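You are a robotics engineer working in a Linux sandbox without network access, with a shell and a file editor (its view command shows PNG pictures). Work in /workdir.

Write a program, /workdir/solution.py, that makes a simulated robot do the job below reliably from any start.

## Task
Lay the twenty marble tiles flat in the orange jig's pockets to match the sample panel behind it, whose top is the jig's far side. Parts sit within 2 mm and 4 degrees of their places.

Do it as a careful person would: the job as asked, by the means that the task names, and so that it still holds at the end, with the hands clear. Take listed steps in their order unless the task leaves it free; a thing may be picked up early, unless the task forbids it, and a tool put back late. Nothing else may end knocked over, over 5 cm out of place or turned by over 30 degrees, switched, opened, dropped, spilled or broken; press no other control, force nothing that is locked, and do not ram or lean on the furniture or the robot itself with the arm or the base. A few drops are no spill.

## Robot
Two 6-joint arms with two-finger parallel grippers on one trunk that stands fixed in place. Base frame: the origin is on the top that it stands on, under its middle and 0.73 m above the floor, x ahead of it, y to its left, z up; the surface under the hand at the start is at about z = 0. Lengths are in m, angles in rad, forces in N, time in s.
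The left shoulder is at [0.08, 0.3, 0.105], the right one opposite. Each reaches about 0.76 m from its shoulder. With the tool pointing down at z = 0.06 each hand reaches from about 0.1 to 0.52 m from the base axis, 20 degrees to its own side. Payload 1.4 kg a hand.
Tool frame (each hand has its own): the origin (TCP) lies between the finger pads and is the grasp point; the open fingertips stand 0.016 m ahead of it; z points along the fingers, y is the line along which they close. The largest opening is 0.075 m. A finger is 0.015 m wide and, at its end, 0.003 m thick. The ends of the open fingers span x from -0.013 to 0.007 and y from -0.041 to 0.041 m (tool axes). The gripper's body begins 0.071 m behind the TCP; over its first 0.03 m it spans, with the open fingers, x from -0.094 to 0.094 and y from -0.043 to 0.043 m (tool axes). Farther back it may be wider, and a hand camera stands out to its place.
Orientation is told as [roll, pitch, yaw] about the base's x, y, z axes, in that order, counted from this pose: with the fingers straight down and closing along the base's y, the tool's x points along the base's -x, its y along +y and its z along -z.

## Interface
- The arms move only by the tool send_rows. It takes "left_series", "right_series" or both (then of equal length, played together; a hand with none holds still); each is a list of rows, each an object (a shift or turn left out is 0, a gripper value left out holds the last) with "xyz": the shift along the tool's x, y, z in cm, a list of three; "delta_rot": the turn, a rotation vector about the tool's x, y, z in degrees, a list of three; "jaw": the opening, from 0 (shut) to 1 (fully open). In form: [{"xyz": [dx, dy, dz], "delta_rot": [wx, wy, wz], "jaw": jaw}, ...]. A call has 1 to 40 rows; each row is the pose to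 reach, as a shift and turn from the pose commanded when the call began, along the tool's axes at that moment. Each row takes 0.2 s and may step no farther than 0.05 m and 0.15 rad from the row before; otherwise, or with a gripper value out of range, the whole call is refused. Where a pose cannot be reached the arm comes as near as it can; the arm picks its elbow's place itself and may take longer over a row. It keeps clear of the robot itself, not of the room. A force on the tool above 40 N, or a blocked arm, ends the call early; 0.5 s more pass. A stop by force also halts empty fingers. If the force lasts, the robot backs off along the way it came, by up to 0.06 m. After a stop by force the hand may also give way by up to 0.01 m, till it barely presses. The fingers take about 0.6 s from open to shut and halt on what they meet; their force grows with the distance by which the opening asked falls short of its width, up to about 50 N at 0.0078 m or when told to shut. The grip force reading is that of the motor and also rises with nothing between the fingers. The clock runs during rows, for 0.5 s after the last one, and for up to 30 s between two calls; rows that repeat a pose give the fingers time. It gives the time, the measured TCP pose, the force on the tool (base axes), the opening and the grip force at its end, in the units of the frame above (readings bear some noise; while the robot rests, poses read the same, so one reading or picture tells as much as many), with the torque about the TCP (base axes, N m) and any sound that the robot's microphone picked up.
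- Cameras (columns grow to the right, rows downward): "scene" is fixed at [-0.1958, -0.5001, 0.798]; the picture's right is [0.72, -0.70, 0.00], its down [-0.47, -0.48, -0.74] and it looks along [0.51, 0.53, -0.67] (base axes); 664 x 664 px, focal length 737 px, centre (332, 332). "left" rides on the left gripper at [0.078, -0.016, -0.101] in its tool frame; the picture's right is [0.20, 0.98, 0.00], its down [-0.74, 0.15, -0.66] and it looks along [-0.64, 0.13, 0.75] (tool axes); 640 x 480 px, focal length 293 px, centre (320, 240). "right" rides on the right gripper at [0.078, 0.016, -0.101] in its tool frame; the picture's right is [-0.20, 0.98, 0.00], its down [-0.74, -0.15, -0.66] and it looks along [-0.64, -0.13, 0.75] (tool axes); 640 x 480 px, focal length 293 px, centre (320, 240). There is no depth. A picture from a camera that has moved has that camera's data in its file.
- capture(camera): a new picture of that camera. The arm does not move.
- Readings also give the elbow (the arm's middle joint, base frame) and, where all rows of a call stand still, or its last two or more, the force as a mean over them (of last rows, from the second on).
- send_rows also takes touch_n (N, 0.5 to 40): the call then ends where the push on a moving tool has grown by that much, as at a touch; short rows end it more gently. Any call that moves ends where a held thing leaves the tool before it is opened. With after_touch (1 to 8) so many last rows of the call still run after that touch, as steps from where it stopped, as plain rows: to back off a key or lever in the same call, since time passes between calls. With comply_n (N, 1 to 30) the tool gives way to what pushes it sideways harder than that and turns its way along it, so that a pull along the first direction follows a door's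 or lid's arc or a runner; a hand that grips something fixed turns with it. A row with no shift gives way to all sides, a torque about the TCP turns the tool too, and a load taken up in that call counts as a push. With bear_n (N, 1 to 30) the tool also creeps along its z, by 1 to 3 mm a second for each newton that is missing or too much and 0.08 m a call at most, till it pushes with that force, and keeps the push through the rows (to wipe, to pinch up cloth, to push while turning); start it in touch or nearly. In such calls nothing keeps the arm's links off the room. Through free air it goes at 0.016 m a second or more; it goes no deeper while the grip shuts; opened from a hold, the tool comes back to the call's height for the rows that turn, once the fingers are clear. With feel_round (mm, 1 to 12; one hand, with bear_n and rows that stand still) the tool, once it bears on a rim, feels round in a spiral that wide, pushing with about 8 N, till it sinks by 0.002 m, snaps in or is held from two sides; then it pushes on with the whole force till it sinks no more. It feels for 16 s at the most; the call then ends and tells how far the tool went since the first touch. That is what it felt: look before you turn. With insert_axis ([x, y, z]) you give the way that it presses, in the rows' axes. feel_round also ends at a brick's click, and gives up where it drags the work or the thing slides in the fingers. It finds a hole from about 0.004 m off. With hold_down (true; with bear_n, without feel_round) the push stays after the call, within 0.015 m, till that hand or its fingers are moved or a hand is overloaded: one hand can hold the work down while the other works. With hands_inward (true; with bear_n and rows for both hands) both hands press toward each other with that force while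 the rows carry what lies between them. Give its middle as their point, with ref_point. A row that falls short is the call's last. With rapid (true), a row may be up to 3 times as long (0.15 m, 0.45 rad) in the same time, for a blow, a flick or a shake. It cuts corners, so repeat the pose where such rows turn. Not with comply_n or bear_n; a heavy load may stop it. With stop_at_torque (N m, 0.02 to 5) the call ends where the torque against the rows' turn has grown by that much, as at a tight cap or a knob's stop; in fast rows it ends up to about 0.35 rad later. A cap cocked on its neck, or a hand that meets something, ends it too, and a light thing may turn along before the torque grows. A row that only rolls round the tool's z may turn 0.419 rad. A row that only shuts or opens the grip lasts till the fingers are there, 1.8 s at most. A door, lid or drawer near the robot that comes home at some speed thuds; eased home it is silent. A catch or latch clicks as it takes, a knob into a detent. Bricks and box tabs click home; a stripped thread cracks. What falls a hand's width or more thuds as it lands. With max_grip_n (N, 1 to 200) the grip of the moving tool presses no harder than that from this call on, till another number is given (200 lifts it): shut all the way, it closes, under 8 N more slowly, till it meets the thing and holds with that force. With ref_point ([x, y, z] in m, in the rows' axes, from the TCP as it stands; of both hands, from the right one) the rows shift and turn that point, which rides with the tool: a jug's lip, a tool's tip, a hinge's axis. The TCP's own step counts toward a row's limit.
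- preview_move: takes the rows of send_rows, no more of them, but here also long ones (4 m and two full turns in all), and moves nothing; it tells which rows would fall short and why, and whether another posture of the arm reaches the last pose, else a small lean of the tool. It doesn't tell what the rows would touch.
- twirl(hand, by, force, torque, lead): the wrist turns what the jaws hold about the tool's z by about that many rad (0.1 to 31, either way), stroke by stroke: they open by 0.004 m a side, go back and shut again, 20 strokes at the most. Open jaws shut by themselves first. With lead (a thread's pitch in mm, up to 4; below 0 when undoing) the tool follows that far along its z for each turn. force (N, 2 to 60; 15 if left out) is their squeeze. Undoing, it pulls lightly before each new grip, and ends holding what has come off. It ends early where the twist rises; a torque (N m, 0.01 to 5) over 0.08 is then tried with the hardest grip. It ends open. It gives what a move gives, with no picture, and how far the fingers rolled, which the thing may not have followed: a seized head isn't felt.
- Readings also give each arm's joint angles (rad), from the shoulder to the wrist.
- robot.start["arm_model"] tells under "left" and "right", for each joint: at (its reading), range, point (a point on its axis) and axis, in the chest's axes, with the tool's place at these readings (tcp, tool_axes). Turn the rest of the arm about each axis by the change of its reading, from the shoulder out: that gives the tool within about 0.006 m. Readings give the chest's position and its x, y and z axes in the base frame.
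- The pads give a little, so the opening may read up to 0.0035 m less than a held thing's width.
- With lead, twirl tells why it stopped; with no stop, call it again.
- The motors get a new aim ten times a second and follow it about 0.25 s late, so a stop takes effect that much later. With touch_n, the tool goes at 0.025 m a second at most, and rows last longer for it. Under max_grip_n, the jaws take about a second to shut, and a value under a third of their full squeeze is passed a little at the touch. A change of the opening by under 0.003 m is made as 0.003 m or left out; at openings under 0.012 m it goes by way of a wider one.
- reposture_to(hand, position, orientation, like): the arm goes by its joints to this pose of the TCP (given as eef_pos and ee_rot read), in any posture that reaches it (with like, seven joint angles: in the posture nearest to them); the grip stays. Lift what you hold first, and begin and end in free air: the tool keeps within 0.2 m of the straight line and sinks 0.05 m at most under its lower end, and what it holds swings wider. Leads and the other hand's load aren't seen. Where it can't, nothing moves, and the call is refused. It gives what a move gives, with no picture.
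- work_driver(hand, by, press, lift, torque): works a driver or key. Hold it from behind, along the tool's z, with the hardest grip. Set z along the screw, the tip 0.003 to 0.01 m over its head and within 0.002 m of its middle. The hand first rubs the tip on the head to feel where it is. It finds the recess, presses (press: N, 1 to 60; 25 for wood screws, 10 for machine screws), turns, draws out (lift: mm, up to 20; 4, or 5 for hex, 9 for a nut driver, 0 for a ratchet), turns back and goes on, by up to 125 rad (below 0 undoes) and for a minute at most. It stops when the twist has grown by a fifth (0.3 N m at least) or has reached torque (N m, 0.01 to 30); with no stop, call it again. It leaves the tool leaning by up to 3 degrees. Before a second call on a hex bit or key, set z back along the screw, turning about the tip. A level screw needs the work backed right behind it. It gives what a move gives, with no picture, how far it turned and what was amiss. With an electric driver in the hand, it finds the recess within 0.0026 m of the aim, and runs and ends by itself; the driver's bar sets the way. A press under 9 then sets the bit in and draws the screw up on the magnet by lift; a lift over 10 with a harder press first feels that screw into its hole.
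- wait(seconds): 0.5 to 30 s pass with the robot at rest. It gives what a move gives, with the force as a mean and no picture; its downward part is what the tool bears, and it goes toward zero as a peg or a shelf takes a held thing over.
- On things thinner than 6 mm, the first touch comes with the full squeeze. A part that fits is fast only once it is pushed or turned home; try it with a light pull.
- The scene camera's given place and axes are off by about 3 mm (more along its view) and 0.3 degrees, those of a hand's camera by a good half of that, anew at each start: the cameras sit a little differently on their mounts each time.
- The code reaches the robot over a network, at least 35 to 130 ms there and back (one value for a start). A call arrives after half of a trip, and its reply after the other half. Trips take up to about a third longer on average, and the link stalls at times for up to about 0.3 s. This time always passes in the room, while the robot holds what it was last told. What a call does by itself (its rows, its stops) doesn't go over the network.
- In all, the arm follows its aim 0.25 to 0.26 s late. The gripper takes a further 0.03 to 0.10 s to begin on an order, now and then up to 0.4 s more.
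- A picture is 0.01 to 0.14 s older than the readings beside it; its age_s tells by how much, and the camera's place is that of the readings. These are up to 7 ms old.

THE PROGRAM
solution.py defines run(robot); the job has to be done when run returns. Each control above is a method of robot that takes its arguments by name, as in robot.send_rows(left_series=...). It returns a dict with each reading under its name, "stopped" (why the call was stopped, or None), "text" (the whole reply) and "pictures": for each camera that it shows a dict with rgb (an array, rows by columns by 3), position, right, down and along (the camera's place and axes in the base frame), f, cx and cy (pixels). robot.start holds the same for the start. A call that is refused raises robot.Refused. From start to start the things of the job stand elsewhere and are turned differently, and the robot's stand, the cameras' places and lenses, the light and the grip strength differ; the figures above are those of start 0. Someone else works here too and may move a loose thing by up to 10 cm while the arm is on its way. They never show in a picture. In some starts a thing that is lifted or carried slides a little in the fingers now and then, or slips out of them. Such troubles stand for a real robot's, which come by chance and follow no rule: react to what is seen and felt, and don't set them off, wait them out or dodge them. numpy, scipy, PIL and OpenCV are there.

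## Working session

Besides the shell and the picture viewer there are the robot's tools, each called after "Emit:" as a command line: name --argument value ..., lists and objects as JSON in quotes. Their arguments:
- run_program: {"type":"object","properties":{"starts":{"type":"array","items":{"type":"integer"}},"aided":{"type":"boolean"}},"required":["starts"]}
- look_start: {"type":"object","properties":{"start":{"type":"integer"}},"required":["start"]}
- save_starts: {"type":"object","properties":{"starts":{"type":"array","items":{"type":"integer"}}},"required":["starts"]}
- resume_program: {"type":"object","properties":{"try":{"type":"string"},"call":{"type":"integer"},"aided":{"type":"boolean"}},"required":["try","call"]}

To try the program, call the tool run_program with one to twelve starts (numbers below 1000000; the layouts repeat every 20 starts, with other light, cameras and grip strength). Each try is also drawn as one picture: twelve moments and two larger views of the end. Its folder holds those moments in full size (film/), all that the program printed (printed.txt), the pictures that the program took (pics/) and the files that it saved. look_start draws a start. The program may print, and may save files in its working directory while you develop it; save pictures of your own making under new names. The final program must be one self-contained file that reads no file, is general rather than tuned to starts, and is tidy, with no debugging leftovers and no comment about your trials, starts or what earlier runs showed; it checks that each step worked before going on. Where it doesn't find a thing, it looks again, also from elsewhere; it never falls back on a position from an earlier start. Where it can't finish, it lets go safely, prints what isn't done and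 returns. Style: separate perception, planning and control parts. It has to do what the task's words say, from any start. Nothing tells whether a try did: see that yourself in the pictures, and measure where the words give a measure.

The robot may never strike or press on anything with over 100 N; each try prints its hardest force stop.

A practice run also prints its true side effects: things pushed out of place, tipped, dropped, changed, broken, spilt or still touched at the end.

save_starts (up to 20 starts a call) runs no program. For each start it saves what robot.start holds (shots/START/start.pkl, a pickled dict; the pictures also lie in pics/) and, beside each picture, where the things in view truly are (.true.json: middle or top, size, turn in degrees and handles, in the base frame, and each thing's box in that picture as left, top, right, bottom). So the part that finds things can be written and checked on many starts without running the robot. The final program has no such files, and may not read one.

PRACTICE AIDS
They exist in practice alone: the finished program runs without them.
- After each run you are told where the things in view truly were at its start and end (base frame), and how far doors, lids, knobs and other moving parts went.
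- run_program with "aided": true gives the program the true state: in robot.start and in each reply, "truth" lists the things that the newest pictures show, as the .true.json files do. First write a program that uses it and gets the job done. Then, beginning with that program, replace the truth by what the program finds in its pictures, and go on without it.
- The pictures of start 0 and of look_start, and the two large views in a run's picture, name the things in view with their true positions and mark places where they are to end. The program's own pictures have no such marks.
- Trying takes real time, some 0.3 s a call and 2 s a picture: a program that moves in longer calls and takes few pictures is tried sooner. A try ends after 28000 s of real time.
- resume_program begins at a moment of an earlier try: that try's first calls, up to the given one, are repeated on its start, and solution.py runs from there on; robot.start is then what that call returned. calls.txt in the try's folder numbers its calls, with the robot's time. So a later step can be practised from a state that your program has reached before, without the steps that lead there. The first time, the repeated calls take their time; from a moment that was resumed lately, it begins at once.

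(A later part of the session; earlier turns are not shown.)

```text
truly, at the end (base frame, m): white marble tile middle [0.379, 0.065, 0.016], turned 0.0 degrees; white marble tile middle [0.288, -0.026, 0.016], turned 180.0 degrees; green marble tile middle [0.319, 0.125, 0.016], turned -180.0 degrees; green marble tile middle [0.378, -0.025, 0.016], turned 1.0 degrees; red marble square middle [0.393, 0.095, 0.016], turned 90.0 degrees; white marble tile middle [0.364, 0.11, 0.016], turned 90.0 degrees; yellow marble square middle [0.393, 0.005, 0.016], turned -91.0 degrees; green marble tile middle [0.333, 0.08, 0.016], turned 90.0 degrees; white marble tile middle [0.273, 0.021, 0.016], turned -90.0 degrees; green marble tile middle [0.272, 0.111, 0.016], turned 90.0 degrees; green marble tile middle [0.362, 0.02, 0.016], turned 90.0 degrees; green marble tile middle [0.424, -0.01, 0.016], turned 90.0 degrees; white marble tile middle [0.423, 0.08, 0.016], turned 90.0 degrees; white marble tile middle [0.333, -0.011, 0.016], turned -90.0 degrees; yellow marble square middle [0.303, 0.095, 0.016], turned 90.0 degrees; green marble tile middle [0.288, 0.066, 0.016], turned 180.0 degrees
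jig 830/0.94 meas 1 loose 1 held 1.00/0.67 [-0.5, 0.3, 1.0, -0.0, 0.3, 0.0]
[491 748s]   ease from [-0.4, 0.1, 7.9, -0.1, -0.0, 0.1]
[492 753s]   eased True [-0.0, 0.5, 2.1, 0.2, -0.2, 0.0]
[496 757s]    look inn [0.1, -0.6, -0.5, 0.1, -0.1, 0.1] jig 947/0.97 meas 1 loose 1 
[496 757s]      doubt 15:+0.4
[496 757s]   laid 19 seating 0.4 [0.4, 0.4, 0.0, 0.0, 0.0, 1.2]
[496 757s] PICK right green [57, 27, 15] [0.374, -0.119, 0.007] yaw 105 tilt 0 w 27 tilt 10 rim True pocket 6
[498 761s]    look inn [-0.1, 0.1, -0.8, -0.1, -0.0, 0.0] jig 0/0.00 meas 1 loose 1 
[498 761s]      doubt 15:+0.4
[501 764s]    look inn [-0.0, 0.1, 0.1, -0.0, -0.0, -0.0] jig 0/0.00 meas 1 loose 1 
[501 764s]      doubt 15:+0.4
[505 770s] LAY 6
[507 777s]    look inn [-0.3, -0.5, 1.5, -0.2, -0.2, 0.1] jig 745/0.97 meas 0 loose 0 held 0.90/0.67 [-0.4, -0.5, 1.1, -0.8, -0.1, -0.2]
[511 781s]    look inn [0.2, -0.1, 0.5, -0.1, -0.1, 0.1] jig 696/0.97 meas 0 loose 0 held 0.73/0.57 [-0.2, -0.7, 1.3, -0.7, -0.1, -0.5]
[513 782s]    look inn [0.2, 0.1, -0.5, -0.0, 0.0, 0.0] jig 694/0.97 meas 0 loose 0 held 0.77/0.57 [-0.2, -0.7, 1.3, -0.7, -0.1, -0.5]
[513 782s]   ease from [0.7, -0.2, 8.0, -0.1, -0.0, -0.0]
[514 787s]   eased True [0.1, -0.4, 2.3, 0.3, -0.4, 0.0]
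[518 791s]    look inn [0.2, -0.1, 0.1, 0.0, 0.0, -0.0] jig 791/0.92 meas 0 loose 0 
[518 791s]      doubt 6:-0.3
[518 791s]   laid 20 seating -0.3 [-0.0, -1.1, 2.5, -4.9, -0.0, 1.2]
[520 798s]    look inn [0.7, 0.0, 0.3, 0.1, 0.3, 0.2] jig 645/0.97 meas 0 loose 0 
[520 798s]      doubt 6:+1.9
[522 805s]    look inn [-1.0, 0.3, 0.2, -0.1, -0.1, 0.0] jig 822/0.98 meas 0 loose 0 
[522 805s] INSPECT
[524 810s]    look inn [0.7, -0.4, 0.8, 0.0, 0.1, 0.0] jig 924/0.97 meas 0 loose 0 
[524 810s]      doubt 3:+0.3 4:+0.5 12:+1.7 5:+0.6 10:-2.1 8:+0.7 13:+1.0 1:+1.2 2:-0.0 11:+1.5 14:+1.6 0:+1.1 18:+2.0 17:+0.4 7:+0.7 16:+1.7 9:+1.0 19:-0.2 15:-0.7 6:+0.7
[526 818s]    look inn [-0.2, -0.0, -0.7, -0.1, -0.1, -0.0] jig 954/0.98 meas 0 loose 0 
[526 818s]      doubt 4:+1.0 10:-0.7 14:+2.3 17:+0.2 15:+2.4
[528 825s]    look inn [-0.6, -0.4, 0.1, 0.2, 0.2, 0.2] jig 912/0.98 meas 0 loose 0 
[528 825s]      doubt 4:+1.7
[530 834s]    look inn [-0.7, -0.6, -0.3, -0.1, -0.2, -0.0] jig 1002/0.99 meas 0 loose 0 
[530 834s]      doubt 4:+1.5
[532 841s]    look inn [-0.2, -0.3, 1.0, 0.2, 0.1, 0.1] jig 908/0.96 meas 0 loose 0 
[532 841s]   inspected 7 8 6 6 5 7 8 7 7 6 6 8 6 7 6 9 12 7 6 5
All twenty tiles lie in their pockets.
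[533 848s] END cpu 127

start 36: the program ran to its end; ended at 1449 s after 832 calls; force stops 0; side effects: none; picture: runs/022_start36/film.png
truly, at the start (base frame, m): white marble tile middle [0.144, -0.053, 0.008], turned -100.0 degrees; white marble tile middle [0.36, -0.244, 0.008], turned -100.0 degrees; green marble tile middle [0.306, 0.333, 0.008], turned -104.0 degrees; green marble tile middle [0.206, -0.135, 0.008], turned -72.0 degrees; red marble square middle [0.388, 0.423, 0.008], turned 77.0 degrees; white marble tile middle [0.249, 0.258, 0.008], turned -89.0 degrees; green marble tile middle [0.384, 0.357, 0.008], turned -88.0 degrees; white marble tile middle [0.285, -0.283, 0.008], turned -92.0 degrees; green marble tile middle [0.154, 0.316, 0.008], turned -65.0 degrees; green marble tile middle [0.348, 0.236, 0.008], turned -99.0 degrees; green marble tile middle [0.378, -0.138, 0.008], turned -89.0 degrees; white marble tile middle [0.323, -0.135, 0.008], turned -105.0 degrees; white marble tile middle [0.494, -0.157, 0.008], turned -37.0 degrees; yellow marble square middle [0.273, 0.431, 0.008], turned 175.0 degrees; green marble tile middle [0.196, 0.162, 0.008], turned -114.0 degrees; red marble square middle [0.493, 0.183, 0.008], turned -36.0 degrees
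truly, at the end (base frame, m): white marble tile middle [0.272, 0.02, 0.016], turned -90.0 degrees; white marble tile middle [0.333, -0.01, 0.016], turned -89.0 degrees; green marble tile middle [0.272, 0.11, 0.016], turned -90.0 degrees; green marble tile middle [0.364, 0.02, 0.016], turned 90.0 degrees; red marble square middle [0.393, 0.095, 0.016], turned 0.0 degrees; white marble tile middle [0.362, 0.109, 0.016], turned -90.0 degrees; yellow marble square middle [0.393, 0.005, 0.016], turned 0.0 degrees; green marble tile middle [0.318, 0.126, 0.016], turned -180.0 degrees; white marble tile middle [0.289, -0.026, 0.016], turned 180.0 degrees; green marble tile middle [0.423, -0.01, 0.016], turned 90.0 degrees; green marble tile middle [0.332, 0.08, 0.016], turned -90.0 degrees; green marble tile middle [0.378, -0.026, 0.016], turned -180.0 degrees; white marble tile middle [0.423, 0.08, 0.016], turned -91.0 degrees; white marble tile middle [0.318, 0.035, 0.016], turned 0.0 degrees; yellow marble square middle [0.303, 0.095, 0.016], turned 91.0 degrees; green marble tile middle [0.288, 0.065, 0.016], turned -180.0 degrees
0, -0.0, 0.5, -0.0, 0.2, -0.0] jig 203/0.87 meas 1 loose 1 
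[781 1320s]      doubt 6:+0.3
[789 1337s]    look inn [0.5, 0.1, -0.3, -0.1, 0.1, -0.2] jig 268/0.80 meas 0 loose 0 held 1.00/0.51 [0.7, -1.2, 1.0, -0.4, -0.3, 0.0]
[789 1337s]      doubt 6:-0.2
[793 1345s] PUT yellow [27, 27, 15] [0.381, -0.109, 0.008] yaw 120 tilt 0
[795 1352s]    look inn [1.4, 0.2, -1.3, -0.3, 0.1, 0.1] jig 687/0.99 meas 0 loose 1 
[795 1352s]      doubt 6:+1.6
[797 1360s]    look inn [0.6, -0.2, -1.0, 0.0, 0.1, 0.0] jig 764/0.95 meas 0 loose 1 
[797 1360s]      doubt 6:+2.4
[799 1365s]    look inn [0.3, 0.7, -0.1, 0.2, -0.2, -0.0] jig 672/0.98 meas 1 loose 1 
[799 1365s] PICK right yellow [27, 27, 15] [0.381, -0.111, 0.007] yaw 120 tilt 0 w 27 tilt 5 rim True pocket 9
[801 1368s]    look inn [-1.1, 1.1, 0.0, -0.2, -0.3, -0.0] jig 608/0.98 meas 1 loose 1 
[804 1372s]    look inn [-0.1, 0.1, 0.4, -0.0, -0.0, -0.1] jig 424/0.96 meas 1 loose 1 
[807 1377s] LAY 9
[810 1380s]    look inn [0.0, -1.4, -0.7, 0.2, 0.1, 0.1] jig 773/0.97 meas 0 loose 0 held 0.97/0.81 [-0.2, -0.1, 0.8, -0.1, 1.8, 0.2]
[813 1383s]    look inn [0.2, -0.1, -0.0, -0.0, 0.1, -0.0] jig 930/0.95 meas 0 loose 0 held 0.96/0.72 [0.5, 0.2, 0.3, -0.2, 1.5, 0.1]
[813 1383s]   ease from [0.7, 0.2, 8.1, -0.0, -0.4, 0.0]
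[814 1388s]   eased True [0.3, 0.1, 1.5, 0.3, -0.2, 0.0]
[818 1393s]    look inn [0.1, 0.1, 0.0, -0.0, 0.0, -0.1] jig 888/0.98 meas 0 loose 0 
[818 1393s]      doubt 9:-0.4
[818 1393s]   laid 20 seating -0.4 [1.1, 0.0, 2.5, 0.1, -11.1, 0.0]
[820 1399s]    look inn [0.1, -0.2, -0.9, 0.2, -0.0, -0.0] jig 721/0.98 meas 0 loose 0 
[820 1399s] INSPECT
[822 1408s]    look inn [0.6, 0.2, -0.3, -0.1, 0.1, 0.0] jig 936/0.99 meas 0 loose 0 
[822 1408s]      doubt 12:+1.9 18:+0.7 11:-0.3 5:+0.0 0:+1.7 3:+0.5 8:-0.0 13:+0.7 10:-1.1 4:+1.3 19:+1.1 14:+0.4 7:+0.1 16:+1.2 17:-0.2 15:-1.0 2:+0.7 1:+1.6 6:+0.7 9:+1.5
[824 1417s]    look inn [-0.1, 0.2, -0.7, 0.1, -0.2, -0.0] jig 928/0.98 meas 0 loose 0 
[824 1417s]      doubt 5:+1.5 8:+0.9 10:+0.5 4:+1.9 14:+1.3 17:+1.6
[826 1424s]    look inn [1.2, -0.1, -0.5, 0.1, 0.1, 0.0] jig 936/0.97 meas 0 loose 0 
[826 1424s]      doubt 10:+0.8 4:+2.2
[828 1429s]    look inn [-0.1, 0.3, -0.4, -0.0, 0.0, -0.0] jig 573/0.96 meas 0 loose 0 
[828 1429s]      doubt 4:+2.3
[830 1438s]    look inn [0.3, 0.4, -0.5, -0.3, -0.1, -0.0] jig 1032/0.99 meas 0 loose 0 
[830 1438s]   inspected 7 8 5 8 3 6 7 7 5 7 9 5 5 8 6 7 6 7 6 5
All twenty tiles lie in their pockets.
[832 1449s] END cpu 207

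start 37: the program ran to its end; ended at 1028 s after 667 calls; force stops 0; side effects: none; picture: runs/022_start37/film.png
truly, at the start (base frame, m): white marble tile middle [0.214, -0.097, 0.008], turned -64.0 degrees; white marble tile middle [0.357, -0.275, 0.008], turned -98.0 degrees; green marble tile middle [0.289, 0.292, 0.008], turned -89.0 degrees; green marble tile middle [0.306, -0.316, 0.008], turned -90.0 degrees; red marble square middle [0.303, 0.361, 0.008], turned -20.0 degrees; white marble tile middle [0.158, 0.116, 0.008], turned -164.0 degrees; green marble tile middle [0.236, 0.187, 0.008], turned 69.0 degrees; white marble tile middle [0.093, -0.153, 0.008], turned -117.0 degrees; green marble tile middle [0.138, 0.203, 0.008], turned -107.0 degrees; green marble tile middle [0.345, 0.208, 0.008], turned -90.0 degrees; green marble tile middle [0.367, -0.189, 0.008], turned -83.0 degrees; white marble tile middle [0.276, -0.16, 0.008], turned -89.0 degrees; white marble tile middle [0.473, -0.3, 0.008], turned -91.0 degrees; yellow marble square middle [0.506, -0.003, 0.008], turned 18.0 degrees; green marble tile middle [0.299, 0.153, 0.008], turned -85.0 degrees; red marble square middle [0.411, -0.303, 0.008], turned -50.0 degrees
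truly, at the end (base frame, m): white marble tile middle [0.273, -0.029, 0.016], turned 90.0 degrees; white marble tile middle [0.333, -0.06, 0.016], turned -90.0 degrees; green marble tile middle [0.318, 0.076, 0.016], turned 180.0 degrees; green marble tile middle [0.378, -0.076, 0.016], turned -180.0 degrees; red marble square middle [0.393, 0.045, 0.016], turned -91.0 degrees; white marble tile middle [0.363, 0.06, 0.016], turned 90.0 degrees; yellow marble square middle [0.393, -0.045, 0.016], turned 90.0 degrees; green marble tile middle [0.288, 0.014, 0.016], turned 0.0 degrees; white marble tile middle [0.423, 0.03, 0.016], turned -90.0 degrees; green marble tile middle [0.272, 0.06, 0.016], turned -90.0 degrees; green marble tile middle [0.333, 0.03, 0.016], turned 90.0 degrees; green marble tile middle [0.423, -0.06, 0.016], turned -90.0 degrees; white marble tile middle [0.288, -0.076, 0.016], turned 180.0 degrees; white marble tile middle [0.379, 0.015, 0.016], turned -180.0 degrees; yellow marble square middle [0.303, 0.045, 0.016], turned 0.0 degrees; green marble tile middle [0.363, -0.03, 0.016], turned -90.0 degrees
 0.0, 0.1, 0.0] jig 182/0.99 meas 1 loose 1 
[605 916s]    look inn [0.3, -0.0, 0.2, 0.0, 0.3, -0.0] jig 182/0.99 meas 1 loose 1 
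[611 930s]    look inn [0.8, 1.7, 0.6, -0.4, -0.2, -0.1] jig 541/0.90 meas 0 loose 0 held 0.97/0.77 [-1.1, -1.7, 1.9, -1.1, 0.6, -0.0]
[616 938s] PUT yellow [27, 27, 15] [0.389, -0.162, 0.008] yaw 60 tilt 0
[616 938s] PICK right yellow [27, 27, 15] [0.389, -0.162, 0.008] yaw 60 tilt 0 w 27 tilt 0 rim True pocket 9
[618 940s]    look inn [-0.6, 0.3, -0.6, 0.1, -0.0, 0.1] jig 428/0.96 meas 1 loose 1 
[622 944s]    look inn [-0.6, 0.6, 0.4, -0.2, -0.0, -0.0] jig 348/0.94 meas 1 loose 1 
[627 949s]    look inn [-0.2, 0.3, 0.5, -0.1, -0.1, -0.0] jig 337/0.94 meas 1 loose 1 
[633 955s]    look inn [-0.3, -0.6, -0.3, 0.1, -0.0, -0.1] jig 348/0.94 meas 1 loose 1 
[639 963s] LAY 9
[641 966s]    look inn [-0.2, -1.6, -0.7, 0.1, -0.1, 0.1] jig 778/0.96 meas 0 loose 0 held 0.93/0.76 [-1.1, -0.1, 0.4, 0.1, 3.3, -0.2]
[644 968s]    look inn [-0.6, 1.0, 0.5, -0.1, 0.2, 0.0] jig 920/0.97 meas 0 loose 0 held 0.97/0.59 [-0.5, -0.1, 0.1, 0.1, 2.3, -0.2]
[649 973s]    look inn [0.3, -0.8, -0.3, 0.1, -0.1, -0.0] jig 909/0.96 meas 0 loose 0 held 0.94/0.75 [-1.2, 0.2, 0.6, 0.1, -0.6, -0.3]
[649 973s]   ease from [-0.0, 0.1, 8.5, 0.0, -3.0, -0.0]
[650 978s]   eased True [-0.2, 1.1, 0.6, 0.1, -0.2, 0.1]
[654 982s]    look inn [-0.3, -0.4, -0.8, 0.1, -0.2, 0.0] jig 889/0.97 meas 0 loose 0 
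[654 982s]      doubt 9:+0.3
[654 982s]   laid 20 seating 0.3 [0.4, 0.4, 0.0, 0.0, 0.0, 0.0]
[654 982s] INSPECT
[656 986s]    look inn [0.9, 0.4, -0.1, -0.1, 0.3, -0.0] jig 891/0.99 meas 0 loose 0 
[656 986s]      doubt 11:+1.5 12:+1.5 3:+0.2 10:-1.6 0:+2.1 4:+1.0 8:+0.0 5:+0.6 13:+0.5 6:+0.6 17:+0.1 15:-0.2 16:+1.3 7:+0.1 19:-0.9 2:-0.2 14:+0.4 1:+2.4 9:+0.6
[658 994s]    look inn [-0.7, -0.5, -0.4, 0.0, -0.1, -0.1] jig 933/0.98 meas 0 loose 0 
[658 994s]      doubt 10:+0.2 4:+0.2 5:+1.9 17:+1.6 14:+1.8
[660 1001s]    look inn [0.3, -0.9, -0.6, -0.0, 0.0, 0.1] jig 969/0.98 meas 0 loose 0 
[660 1001s]      doubt 10:+0.3 4:+1.1
[662 1005s]    look inn [1.2, -0.1, 0.5, 0.0, 0.2, -0.1] jig 566/0.99 meas 0 loose 0 
[662 1005s]      doubt 4:+0.7
[664 1014s]    look inn [-0.6, -0.6, -1.0, -0.3, 0.0, -0.0] jig 990/0.99 meas 0 loose 0 
[664 1014s]      doubt 4:+2.0
[666 1021s]    look inn [-0.5, -0.5, -0.2, 0.2, 0.1, 0.1] jig 1042/0.97 meas 0 loose 0 
[666 1021s]   inspected 7 7 5 7 4 5 6 7 6 6 6 5 8 7 6 5 6 8 8 5
All twenty tiles lie in their pockets.
[667 1028s] END cpu 147

start 38: the program ran to its end; ended at 1135 s after 696 calls; force stops 0; side effects: none; picture: runs/022_start38/film.png
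truly, at the start (base frame, m): white marble tile middle [0.196, -0.07, 0.008], turned -90.0 degrees; white marble tile middle [0.373, -0.238, 0.008], turned -74.0 degrees; green marble tile middle [0.285, 0.366, 0.008], turned -100.0 degrees; green marble tile middle [0.302, -0.247, 0.008], turned -6.0 degrees; red marble square middle [0.485, 0.354, 0.008], turned -85.0 degrees; white marble tile middle [0.178, 0.204, 0.008], turned -66.0 degrees; yellow marble square middle [0.448, -0.078, 0.008], turned 25.0 degrees; green marble tile middle [0.337, 0.35, 0.008], turned -96.0 degrees; white marble tile middle [0.122, -0.164, 0.008], turned 136.0 degrees; green marble tile middle [0.222, 0.344, 0.008], turned -116.0 degrees; green marble tile middle [0.345, 0.231, 0.008], turned -100.0 degrees; green marble tile middle [0.373, -0.147, 0.008], turned -100.0 degrees; white marble tile middle [0.275, -0.091, 0.008], turned -163.0 degrees; white marble tile middle [0.439, -0.256, 0.008], turned -78.0 degrees; yellow marble square middle [0.483, 0.194, 0.008], turned -48.0 degrees; green marble tile middle [0.231, 0.228, 0.008], turned -92.0 degrees
truly, at the end (base frame, m): white marble tile middle [0.318, 0.036, 0.016], turned 0.0 degrees; white marble tile middle [0.288, -0.026, 0.016], turned -180.0 degrees; green marble tile middle [0.318, 0.126, 0.016], turned -180.0 degrees; green marble tile middle [0.378, -0.026, 0.016], turned 180.0 degrees; red marble square middle [0.393, 0.095, 0.016], turned 88.0 degrees; white marble tile middle [0.362, 0.11, 0.016], turned -90.0 degrees; yellow marble square middle [0.393, 0.005, 0.016], turned -1.0 degrees; green marble tile middle [0.333, 0.08, 0.016], turned 90.0 degrees; white marble tile middle [0.272, 0.02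, 0.016], turned 90.0 degrees; green marble tile middle [0.273, 0.111, 0.016], turned 90.0 degrees; green marble tile middle [0.362, 0.019, 0.016], turned 90.0 degrees; green marble tile middle [0.423, -0.01, 0.016], turned -90.0 degrees; white marble tile middle [0.378, 0.065, 0.016], turned -180.0 degrees; white marble tile middle [0.333, -0.01, 0.016], turned -90.0 degrees; yellow marble square middle [0.303, 0.096, 0.016], turned -90.0 degrees; green marble tile middle [0.288, 0.066, 0.016], turned -180.0 degrees
.0] jig 0/0.00 meas 1 loose 1 
[641 1027s]      doubt 18:+0.7
[648 1033s]    look inn [-0.3, -0.0, -0.2, 0.0, -0.2, -0.0] jig 0/0.00 meas 1 loose 1 
[648 1033s]      doubt 18:+0.7
[659 1051s]    look inn [0.5, -0.1, -0.4, -0.2, 0.2, 0.0] jig 132/0.87 meas 0 loose 0 held 0.96/0.73 [-1.2, -0.8, -1.9, -0.1, -0.1, 0.0]
[659 1051s]      doubt 18:+1.3
[660 1054s] SETBACK a red tile slipped out of the fingers
Setback: a red tile slipped out of the fingers
[661 1056s] HUNT red [27, 27, 15] [0.189, 0.013, 0.016] yaw 40 tilt 0 0.075
[664 1063s]    look inn [1.9, -2.0, -0.8, 0.4, 0.2, 0.4] jig 202/0.90 meas 1 loose 1 
[664 1063s]      doubt 18:+2.2
[664 1063s]   hunted True
[664 1063s] PICK right red [27, 27, 15] [0.189, 0.01, 0.007] yaw 40 tilt 0 w 27 tilt 0 rim True pocket 19
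[666 1070s]    look inn [0.7, 0.7, 0.2, -0.1, 0.1, -0.1] jig 129/0.98 meas 1 loose 1 
[666 1070s]      doubt 18:+2.4
[669 1073s]    look inn [-0.1, -0.1, 0.8, -0.1, 0.1, -0.0] jig 45/0.98 meas 1 loose 1 
[671 1077s] LAY 19
[673 1080s]    look inn [-1.8, 0.8, -1.9, 0.2, -0.6, -0.0] jig 625/0.97 meas 0 loose 0 held 1.00/0.57 [0.3, -0.3, 0.1, -3.1, 0.1, 0.1]
[676 1083s]    look inn [0.1, -0.0, 0.3, -0.2, -0.1, -0.0] jig 640/0.96 meas 0 loose 0 held 0.82/0.50 [0.4, -0.0, -0.4, 1.3, 0.0, 0.1]
[680 1086s]    look inn [0.1, 0.1, -0.4, 0.1, -0.1, -0.1] jig 647/0.96 meas 0 loose 0 held 1.00/0.41 [0.4, -0.0, -0.1, -2.8, 0.1, 0.1]
[683 1089s]    look inn [-0.2, 0.1, 0.1, -0.1, -0.0, 0.0] jig 643/0.98 meas 0 loose 0 held 0.94/0.68 [-0.4, 0.2, -0.2, -2.9, -0.0, -0.2]
[683 1089s]   ease from [-0.6, 0.2, 6.8, -0.3, -0.0, -0.2]
[684 1093s]   eased True [1.0, 0.8, 2.9, 0.4, -0.5, -0.1]
[688 1097s]    look inn [-0.3, -0.3, -0.6, 0.1, -0.0, -0.1] jig 818/0.98 meas 0 loose 0 
[688 1097s]      doubt 19:+0.1
[688 1097s]   laid 20 seating 0.1 [0.0, 0.0, 0.0, 0.0, 0.0, 0.0]
[688 1097s] INSPECT
[690 1102s]    look inn [0.1, 0.2, -0.7, -0.2, 0.1, 0.1] jig 895/0.98 meas 0 loose 0 
[690 1102s]      doubt 15:+1.0 12:-0.3 2:-1.2 3:+0.1 8:+1.8 14:-0.5 13:+1.4 10:-1.8 11:-1.1 4:-0.7 5:+0.0 1:+1.8 17:+0.8 16:+0.4 7:-0.4 9:+1.1 6:-0.4 18:+0.1 19:-0.6
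[692 1111s]    look inn [0.5, -1.3, -0.6, 0.2, 0.1, 0.0] jig 929/0.97 meas 0 loose 0 
[692 1111s]      doubt 2:+2.4 14:+2.0 10:+1.7 11:+0.4 4:+0.2 7:+0.8 6:+2.1 19:+1.3
[695 1126s]    look inn [0.5, -0.0, 0.5, 0.2, 0.0, 0.1] jig 949/0.98 meas 0 loose 0 
[695 1126s]   inspected 10 4 10 8 3 7 6 3 6 5 6 5 8 8 5 7 6 8 6 4
All twenty tiles lie in their pockets.
[696 1135s] END cpu 156

start 39: the program ran to its end; ended at 1095 s after 704 calls; force stops 0; side effects: none; picture: runs/022_start39/film.png
truly, at the start (base frame, m): white marble tile middle [0.185, 0.098, 0.008], turned -118.0 degrees; white marble tile middle [0.358, -0.119, 0.008], turned 117.0 degrees; green marble tile middle [0.282, 0.423, 0.008], turned -79.0 degrees; green marble tile middle [0.23, -0.047, 0.008], turned -67.0 degrees; red marble square middle [0.457, 0.567, 0.008], turned -9.0 degrees; white marble tile middle [0.22, 0.339, 0.008], turned -93.0 degrees; yellow marble square middle [0.59, -0.018, 0.008], turned 175.0 degrees; green marble tile middle [0.347, 0.473, 0.008], turned 175.0 degrees; white marble tile middle [0.189, -0.154, 0.008], turned -93.0 degrees; green marble tile middle [0.367, 0.331, 0.008], turned -65.0 degrees; green marble tile middle [0.377, -0.02, 0.008], turned -99.0 degrees; white marble tile middle [0.301, -0.08, 0.008], turned -96.0 degrees; white marble tile middle [0.503, -0.073, 0.008], turned -53.0 degrees; yellow marble square middle [0.493, 0.165, 0.008], turned -90.0 degrees; green marble tile middle [0.303, 0.318, 0.008], turned -73.0 degrees; red marble square middle [0.242, -0.151, 0.008], turned -123.0 degrees
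truly, at the end (base frame, m): white marble tile middle [0.379, 0.164, 0.016], turned 0.0 degrees; white marble tile middle [0.288, 0.075, 0.016], turned 1.0 degrees; green marble tile middle [0.333, 0.18, 0.016], turned -90.0 degrees; green marble tile middle [0.378, 0.075, 0.016], turned 0.0 degrees; red marble square middle [0.394, 0.194, 0.016], turned -90.0 degrees; white marble tile middle [0.362, 0.21, 0.016], turned -90.0 degrees; yellow marble square middle [0.393, 0.105, 0.016], turned 0.0 degrees; green marble tile middle [0.317, 0.225, 0.016], turned 180.0 degrees; white marble tile middle [0.317, 0.135, 0.016], turned 0.0 degrees; green marble tile middle [0.272, 0.21, 0.016], turned -90.0 degrees; green marble tile middle [0.362, 0.12, 0.016], turned 90.0 degrees; green marble tile middle [0.424, 0.09, 0.016], turned -90.0 degrees; white marble tile middle [0.424, 0.18, 0.016], turned -90.0 degrees; white marble tile middle [0.332, 0.09, 0.016], turned -90.0 degrees; yellow marble square middle [0.303, 0.195, 0.016], turned -90.0 degrees; green marble tile middle [0.288, 0.165, 0.016], turned -179.0 degrees
 -0.2, -0.1, 0.1]
[655 992s] SETBACK the right camera's picture doesn't match the jig
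Setback: the right camera's picture doesn't match the jig
[657 1002s]    look inn [3.1, -0.5, -1.8, 0.2, 0.0, -0.2] jig 328/0.98 meas 0 loose 0 held 0.76/0.50 [-1.2, 1.3, 0.3, -0.5, -0.7, -0.1]
[657 1002s]      doubt 4:+1.4
[661 1009s] PUT yellow [27, 27, 15] [0.321, -0.009, 0.007] yaw -40 tilt 0
[661 1009s] PICK left yellow [27, 27, 15] [0.321, -0.009, 0.007] yaw -40 tilt 0 w 27 tilt 0 rim True pocket 9
[664 1021s]    look inn [-0.3, 1.6, -0.6, -0.0, -0.2, 0.0] jig 141/0.96 meas 1 loose 1 
[664 1021s]      doubt 4:+1.4
[670 1027s]    look inn [-0.7, -0.3, -0.0, -0.0, -0.0, 0.0] jig 39/0.97 meas 1 loose 1 
[670 1027s]      doubt 4:+1.4
[674 1033s] LAY 9
[676 1039s]    look inn [-0.4, -0.4, 0.0, 0.0, -0.0, 0.0] jig 854/0.98 meas 0 loose 0 held 0.76/0.55 [-0.3, -0.1, -0.9, 1.7, -0.2, -0.1]
[676 1039s]      doubt 4:+1.4
[681 1043s]    look inn [0.1, 0.1, 0.3, -0.0, 0.0, -0.0] jig 924/0.98 meas 0 loose 0 held 0.94/0.54 [0.3, -0.0, -0.8, 0.7, -0.1, -0.3]
[681 1043s]      doubt 4:+0.8
[687 1048s]    look inn [0.0, -0.2, -0.4, 0.0, 0.0, 0.0] jig 907/0.99 meas 0 loose 0 held 0.88/0.67 [-0.2, 0.5, 0.3, 0.2, -0.2, -0.2]
[687 1048s]      doubt 4:+0.8
[690 1051s]    look inn [-0.0, 0.0, 0.1, -0.0, -0.0, -0.0] jig 910/0.98 meas 0 loose 0 held 0.84/0.65 [-0.5, 0.3, -0.0, 0.2, -0.1, -0.1]
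[690 1051s]      doubt 4:+0.9
[690 1051s]   ease from [-0.8, 0.3, 7.9, 0.1, 0.0, 0.1]
[691 1055s]   eased True [0.3, -0.5, 0.4, 0.4, 0.3, 0.4]
[695 1059s]    look inn [-0.0, 0.1, -0.7, -0.2, -0.0, 0.0] jig 848/0.99 meas 0 loose 0 
[695 1059s]      doubt 4:+0.9 9:+0.4
[695 1059s]   laid 20 seating 0.4 [0.0, 0.0, 0.0, 0.0, 0.0, 0.0]
[695 1059s] INSPECT
[697 1062s]    look inn [0.8, -0.2, -0.5, -0.1, -0.1, -0.0] jig 953/0.97 meas 0 loose 0 
[697 1062s]      doubt 12:-0.2 3:+2.2 0:-1.0 7:+0.6 2:-0.8 8:-1.2 11:+0.3 10:-0.1 5:+0.5 14:+0.7 15:-0.8 6:+1.8 1:+2.3 18:+0.1 19:+0.3 16:-0.0 4:+1.3 9:-0.2
[699 1072s]    look inn [-0.8, 0.8, -0.2, -0.1, -0.2, -0.1] jig 922/0.99 meas 0 loose 0 
[699 1072s]      doubt 7:+2.4 2:+1.8 8:+1.6 5:+2.0 14:+1.6 15:+2.2 17:+2.5 16:+1.8 4:+1.3
[701 1079s]    look inn [1.5, -0.8, -0.0, 0.1, -0.0, 0.1] jig 971/0.98 meas 0 loose 0 
[701 1079s]      doubt 2:+2.0 4:+2.2
[703 1086s]    look inn [0.7, 0.6, -0.6, -0.1, 0.2, -0.0] jig 1019/0.97 meas 0 loose 0 
[703 1086s]   inspected 8 5 6 10 4 6 8 5 8 5 7 5 8 5 5 7 9 8 14 7
All twenty tiles lie in their pockets.
[704 1095s] END cpu 157

start 46: the program ran to its end; ended at 1165 s after 730 calls; force stops 0; side effects: none; picture: runs/022_start46/film.png
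truly, at the start (base frame, m): white marble tile middle [0.216, -0.086, 0.008], turned -62.0 degrees; white marble tile middle [0.364, -0.219, 0.008], turned -90.0 degrees; green marble tile middle [0.311, 0.315, 0.008], turned -98.0 degrees; green marble tile middle [0.308, -0.224, 0.008], turned -91.0 degrees; red marble square middle [0.679, 0.236, 0.008], turned -167.0 degrees; white marble tile middle [0.218, 0.18, 0.008], turned -115.0 degrees; yellow marble square middle [0.6, -0.125, 0.008], turned 164.0 degrees; green marble tile middle [0.369, 0.337, 0.008], turned -83.0 degrees; white marble tile middle [0.108, -0.167, 0.008], turned 132.0 degrees; green marble tile middle [0.192, 0.3, 0.008], turned -76.0 degrees; green marble tile middle [0.366, 0.262, 0.008], turned -85.0 degrees; green marble tile middle [0.363, -0.125, 0.008], turned -92.0 degrees; white marble tile middle [0.3, -0.122, 0.008], turned -112.0 degrees; white marble tile middle [0.514, -0.193, 0.008], turned -77.0 degrees; yellow marble square middle [0.495, 0.334, 0.008], turned 0.0 degrees; green marble tile middle [0.29, 0.221, 0.008], turned -93.0 degrees
truly, at the end (base frame, m): white marble tile middle [0.378, 0.066, 0.016], turned 0.0 degrees; white marble tile middle [0.288, -0.026, 0.016], turned 180.0 degrees; green marble tile middle [0.334, 0.081, 0.016], turned -90.0 degrees; green marble tile middle [0.379, -0.025, 0.016], turned 0.0 degrees; red marble square middle [0.393, 0.095, 0.016], turned -180.0 degrees; white marble tile middle [0.363, 0.11, 0.016], turned -90.0 degrees; yellow marble square middle [0.393, 0.004, 0.016], turned 90.0 degrees; green marble tile middle [0.319, 0.125, 0.016], turned 180.0 degrees; white marble tile middle [0.273, 0.02, 0.016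], turned 90.0 degrees; green marble tile middle [0.272, 0.11, 0.016], turned -90.0 degrees; green marble tile middle [0.408, 0.035, 0.016], turned 180.0 degrees; green marble tile middle [0.362, 0.02, 0.016], turned -90.0 degrees; white marble tile middle [0.423, 0.08, 0.016], turned -91.0 degrees; white marble tile middle [0.333, -0.01, 0.016], turned -90.0 degrees; yellow marble square middle [0.303, 0.095, 0.016], turned 179.0 degrees; green marble tile middle [0.288, 0.066, 0.016], turned -180.0 degrees
, -0.0, -0.0, -0.0] jig 711/0.95 meas 1 loose 1 
[676 1061s]    look inn [0.0, 0.0, 0.0, 0.0, 0.0, 0.0] jig 711/0.95 meas 0 loose 1 
[683 1079s]    look inn [0.0, -0.6, 0.7, -0.1, -0.0, -0.0] jig 839/0.83 meas None loose 0 held 0.94/0.00 [0.0, -1.3, 0.5, 0.4, -0.2, -0.1]
[683 1079s] SETBACK the left camera's picture doesn't match the jig
Setback: the left camera's picture doesn't match the jig
[685 1091s]    look inn [1.7, -0.7, 1.4, -0.1, 0.6, -0.0] jig 341/0.96 meas 0 loose 0 held 0.94/0.51 [-0.1, -0.5, 0.9, 0.2, -0.1, 0.0]
[690 1098s] PUT red [27, 27, 15] [0.392, 0.21, 0.007] yaw 20 tilt 0
[690 1098s] PICK left red [27, 27, 15] [0.392, 0.21, 0.007] yaw 20 tilt 0 w 27 tilt 0 rim True pocket 4
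[692 1101s]    look inn [-0.8, 0.0, -0.5, 0.1, -0.1, 0.0] jig 228/0.99 meas 1 loose 1 
[695 1104s]    look inn [-0.2, -0.3, 0.5, 0.1, -0.0, 0.0] jig 228/0.99 meas 1 loose 1 
[701 1112s] LAY 4
[703 1114s]    look inn [-0.2, 1.3, -1.2, -0.4, -0.2, -0.0] jig 834/0.98 meas 0 loose 0 held 0.89/0.60 [-0.1, -0.7, -0.0, 0.1, 3.3, 0.1]
[708 1119s]    look inn [-0.1, -0.4, 0.4, 0.1, 0.0, -0.0] jig 931/0.97 meas 0 loose 0 held 0.97/0.57 [-0.1, 0.4, -0.4, 0.0, 0.2, -0.0]
[710 1121s]    look inn [0.1, -0.1, -0.3, 0.0, 0.0, -0.0] jig 897/0.98 meas 0 loose 0 held 0.94/0.50 [-0.6, -0.4, 0.3, 0.1, 0.7, 0.3]
[716 1126s]    look inn [-0.2, 0.3, -0.2, -0.0, -0.1, -0.0] jig 923/0.97 meas 0 loose 0 held 0.91/0.46 [0.2, 0.4, -0.7, 0.1, 0.0, -0.2]
[716 1126s]   ease from [0.6, 1.3, 7.3, -0.3, -0.9, -0.3]
[717 1130s]   eased True [-0.2, -0.6, 1.6, 0.0, -0.3, -0.2]
[721 1135s]    look inn [0.1, 0.4, -0.3, -0.1, 0.0, -0.0] jig 912/0.99 meas 0 loose 0 
[721 1135s]      doubt 4:+0.3
[721 1135s]   laid 20 seating 0.3 [-0.8, -0.4, 0.0, 0.0, 0.0, 0.0]
[721 1135s] INSPECT
[723 1139s]    look inn [0.5, 1.0, -0.0, -0.2, 0.0, 0.1] jig 871/0.98 meas 0 loose 0 
[723 1139s]      doubt 0:+1.2 12:+0.7 10:+0.7 3:-0.1 2:-1.3 11:-0.2 14:-0.5 5:+1.9 19:-1.4 6:+1.4 1:-1.3 17:-1.0 7:-0.4 15:+0.3 8:+1.5 16:+1.5 18:+2.4 13:+2.1 9:+1.2 4:-0.0
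[725 1147s]    look inn [-0.1, -1.0, -0.6, 0.1, -0.0, 0.1] jig 944/0.97 meas 0 loose 0 
[725 1147s]      doubt 14:+2.0 19:-0.3 17:+0.3 4:+1.9
[727 1154s]    look inn [-0.1, 0.4, -1.0, 0.1, -0.1, -0.0] jig 957/0.94 meas 0 loose 0 
[727 1154s]      doubt 17:+2.0
[729 1159s]    look inn [-1.0, 1.1, -0.7, -0.1, -0.3, -0.1] jig 557/0.97 meas 0 loose 0 
[729 1159s]   inspected 8 9 10 6 3 4 9 6 6 3 6 4 6 12 4 10 12 5 8 5
All twenty tiles lie in their pockets.
[730 1165s] END cpu 172
```

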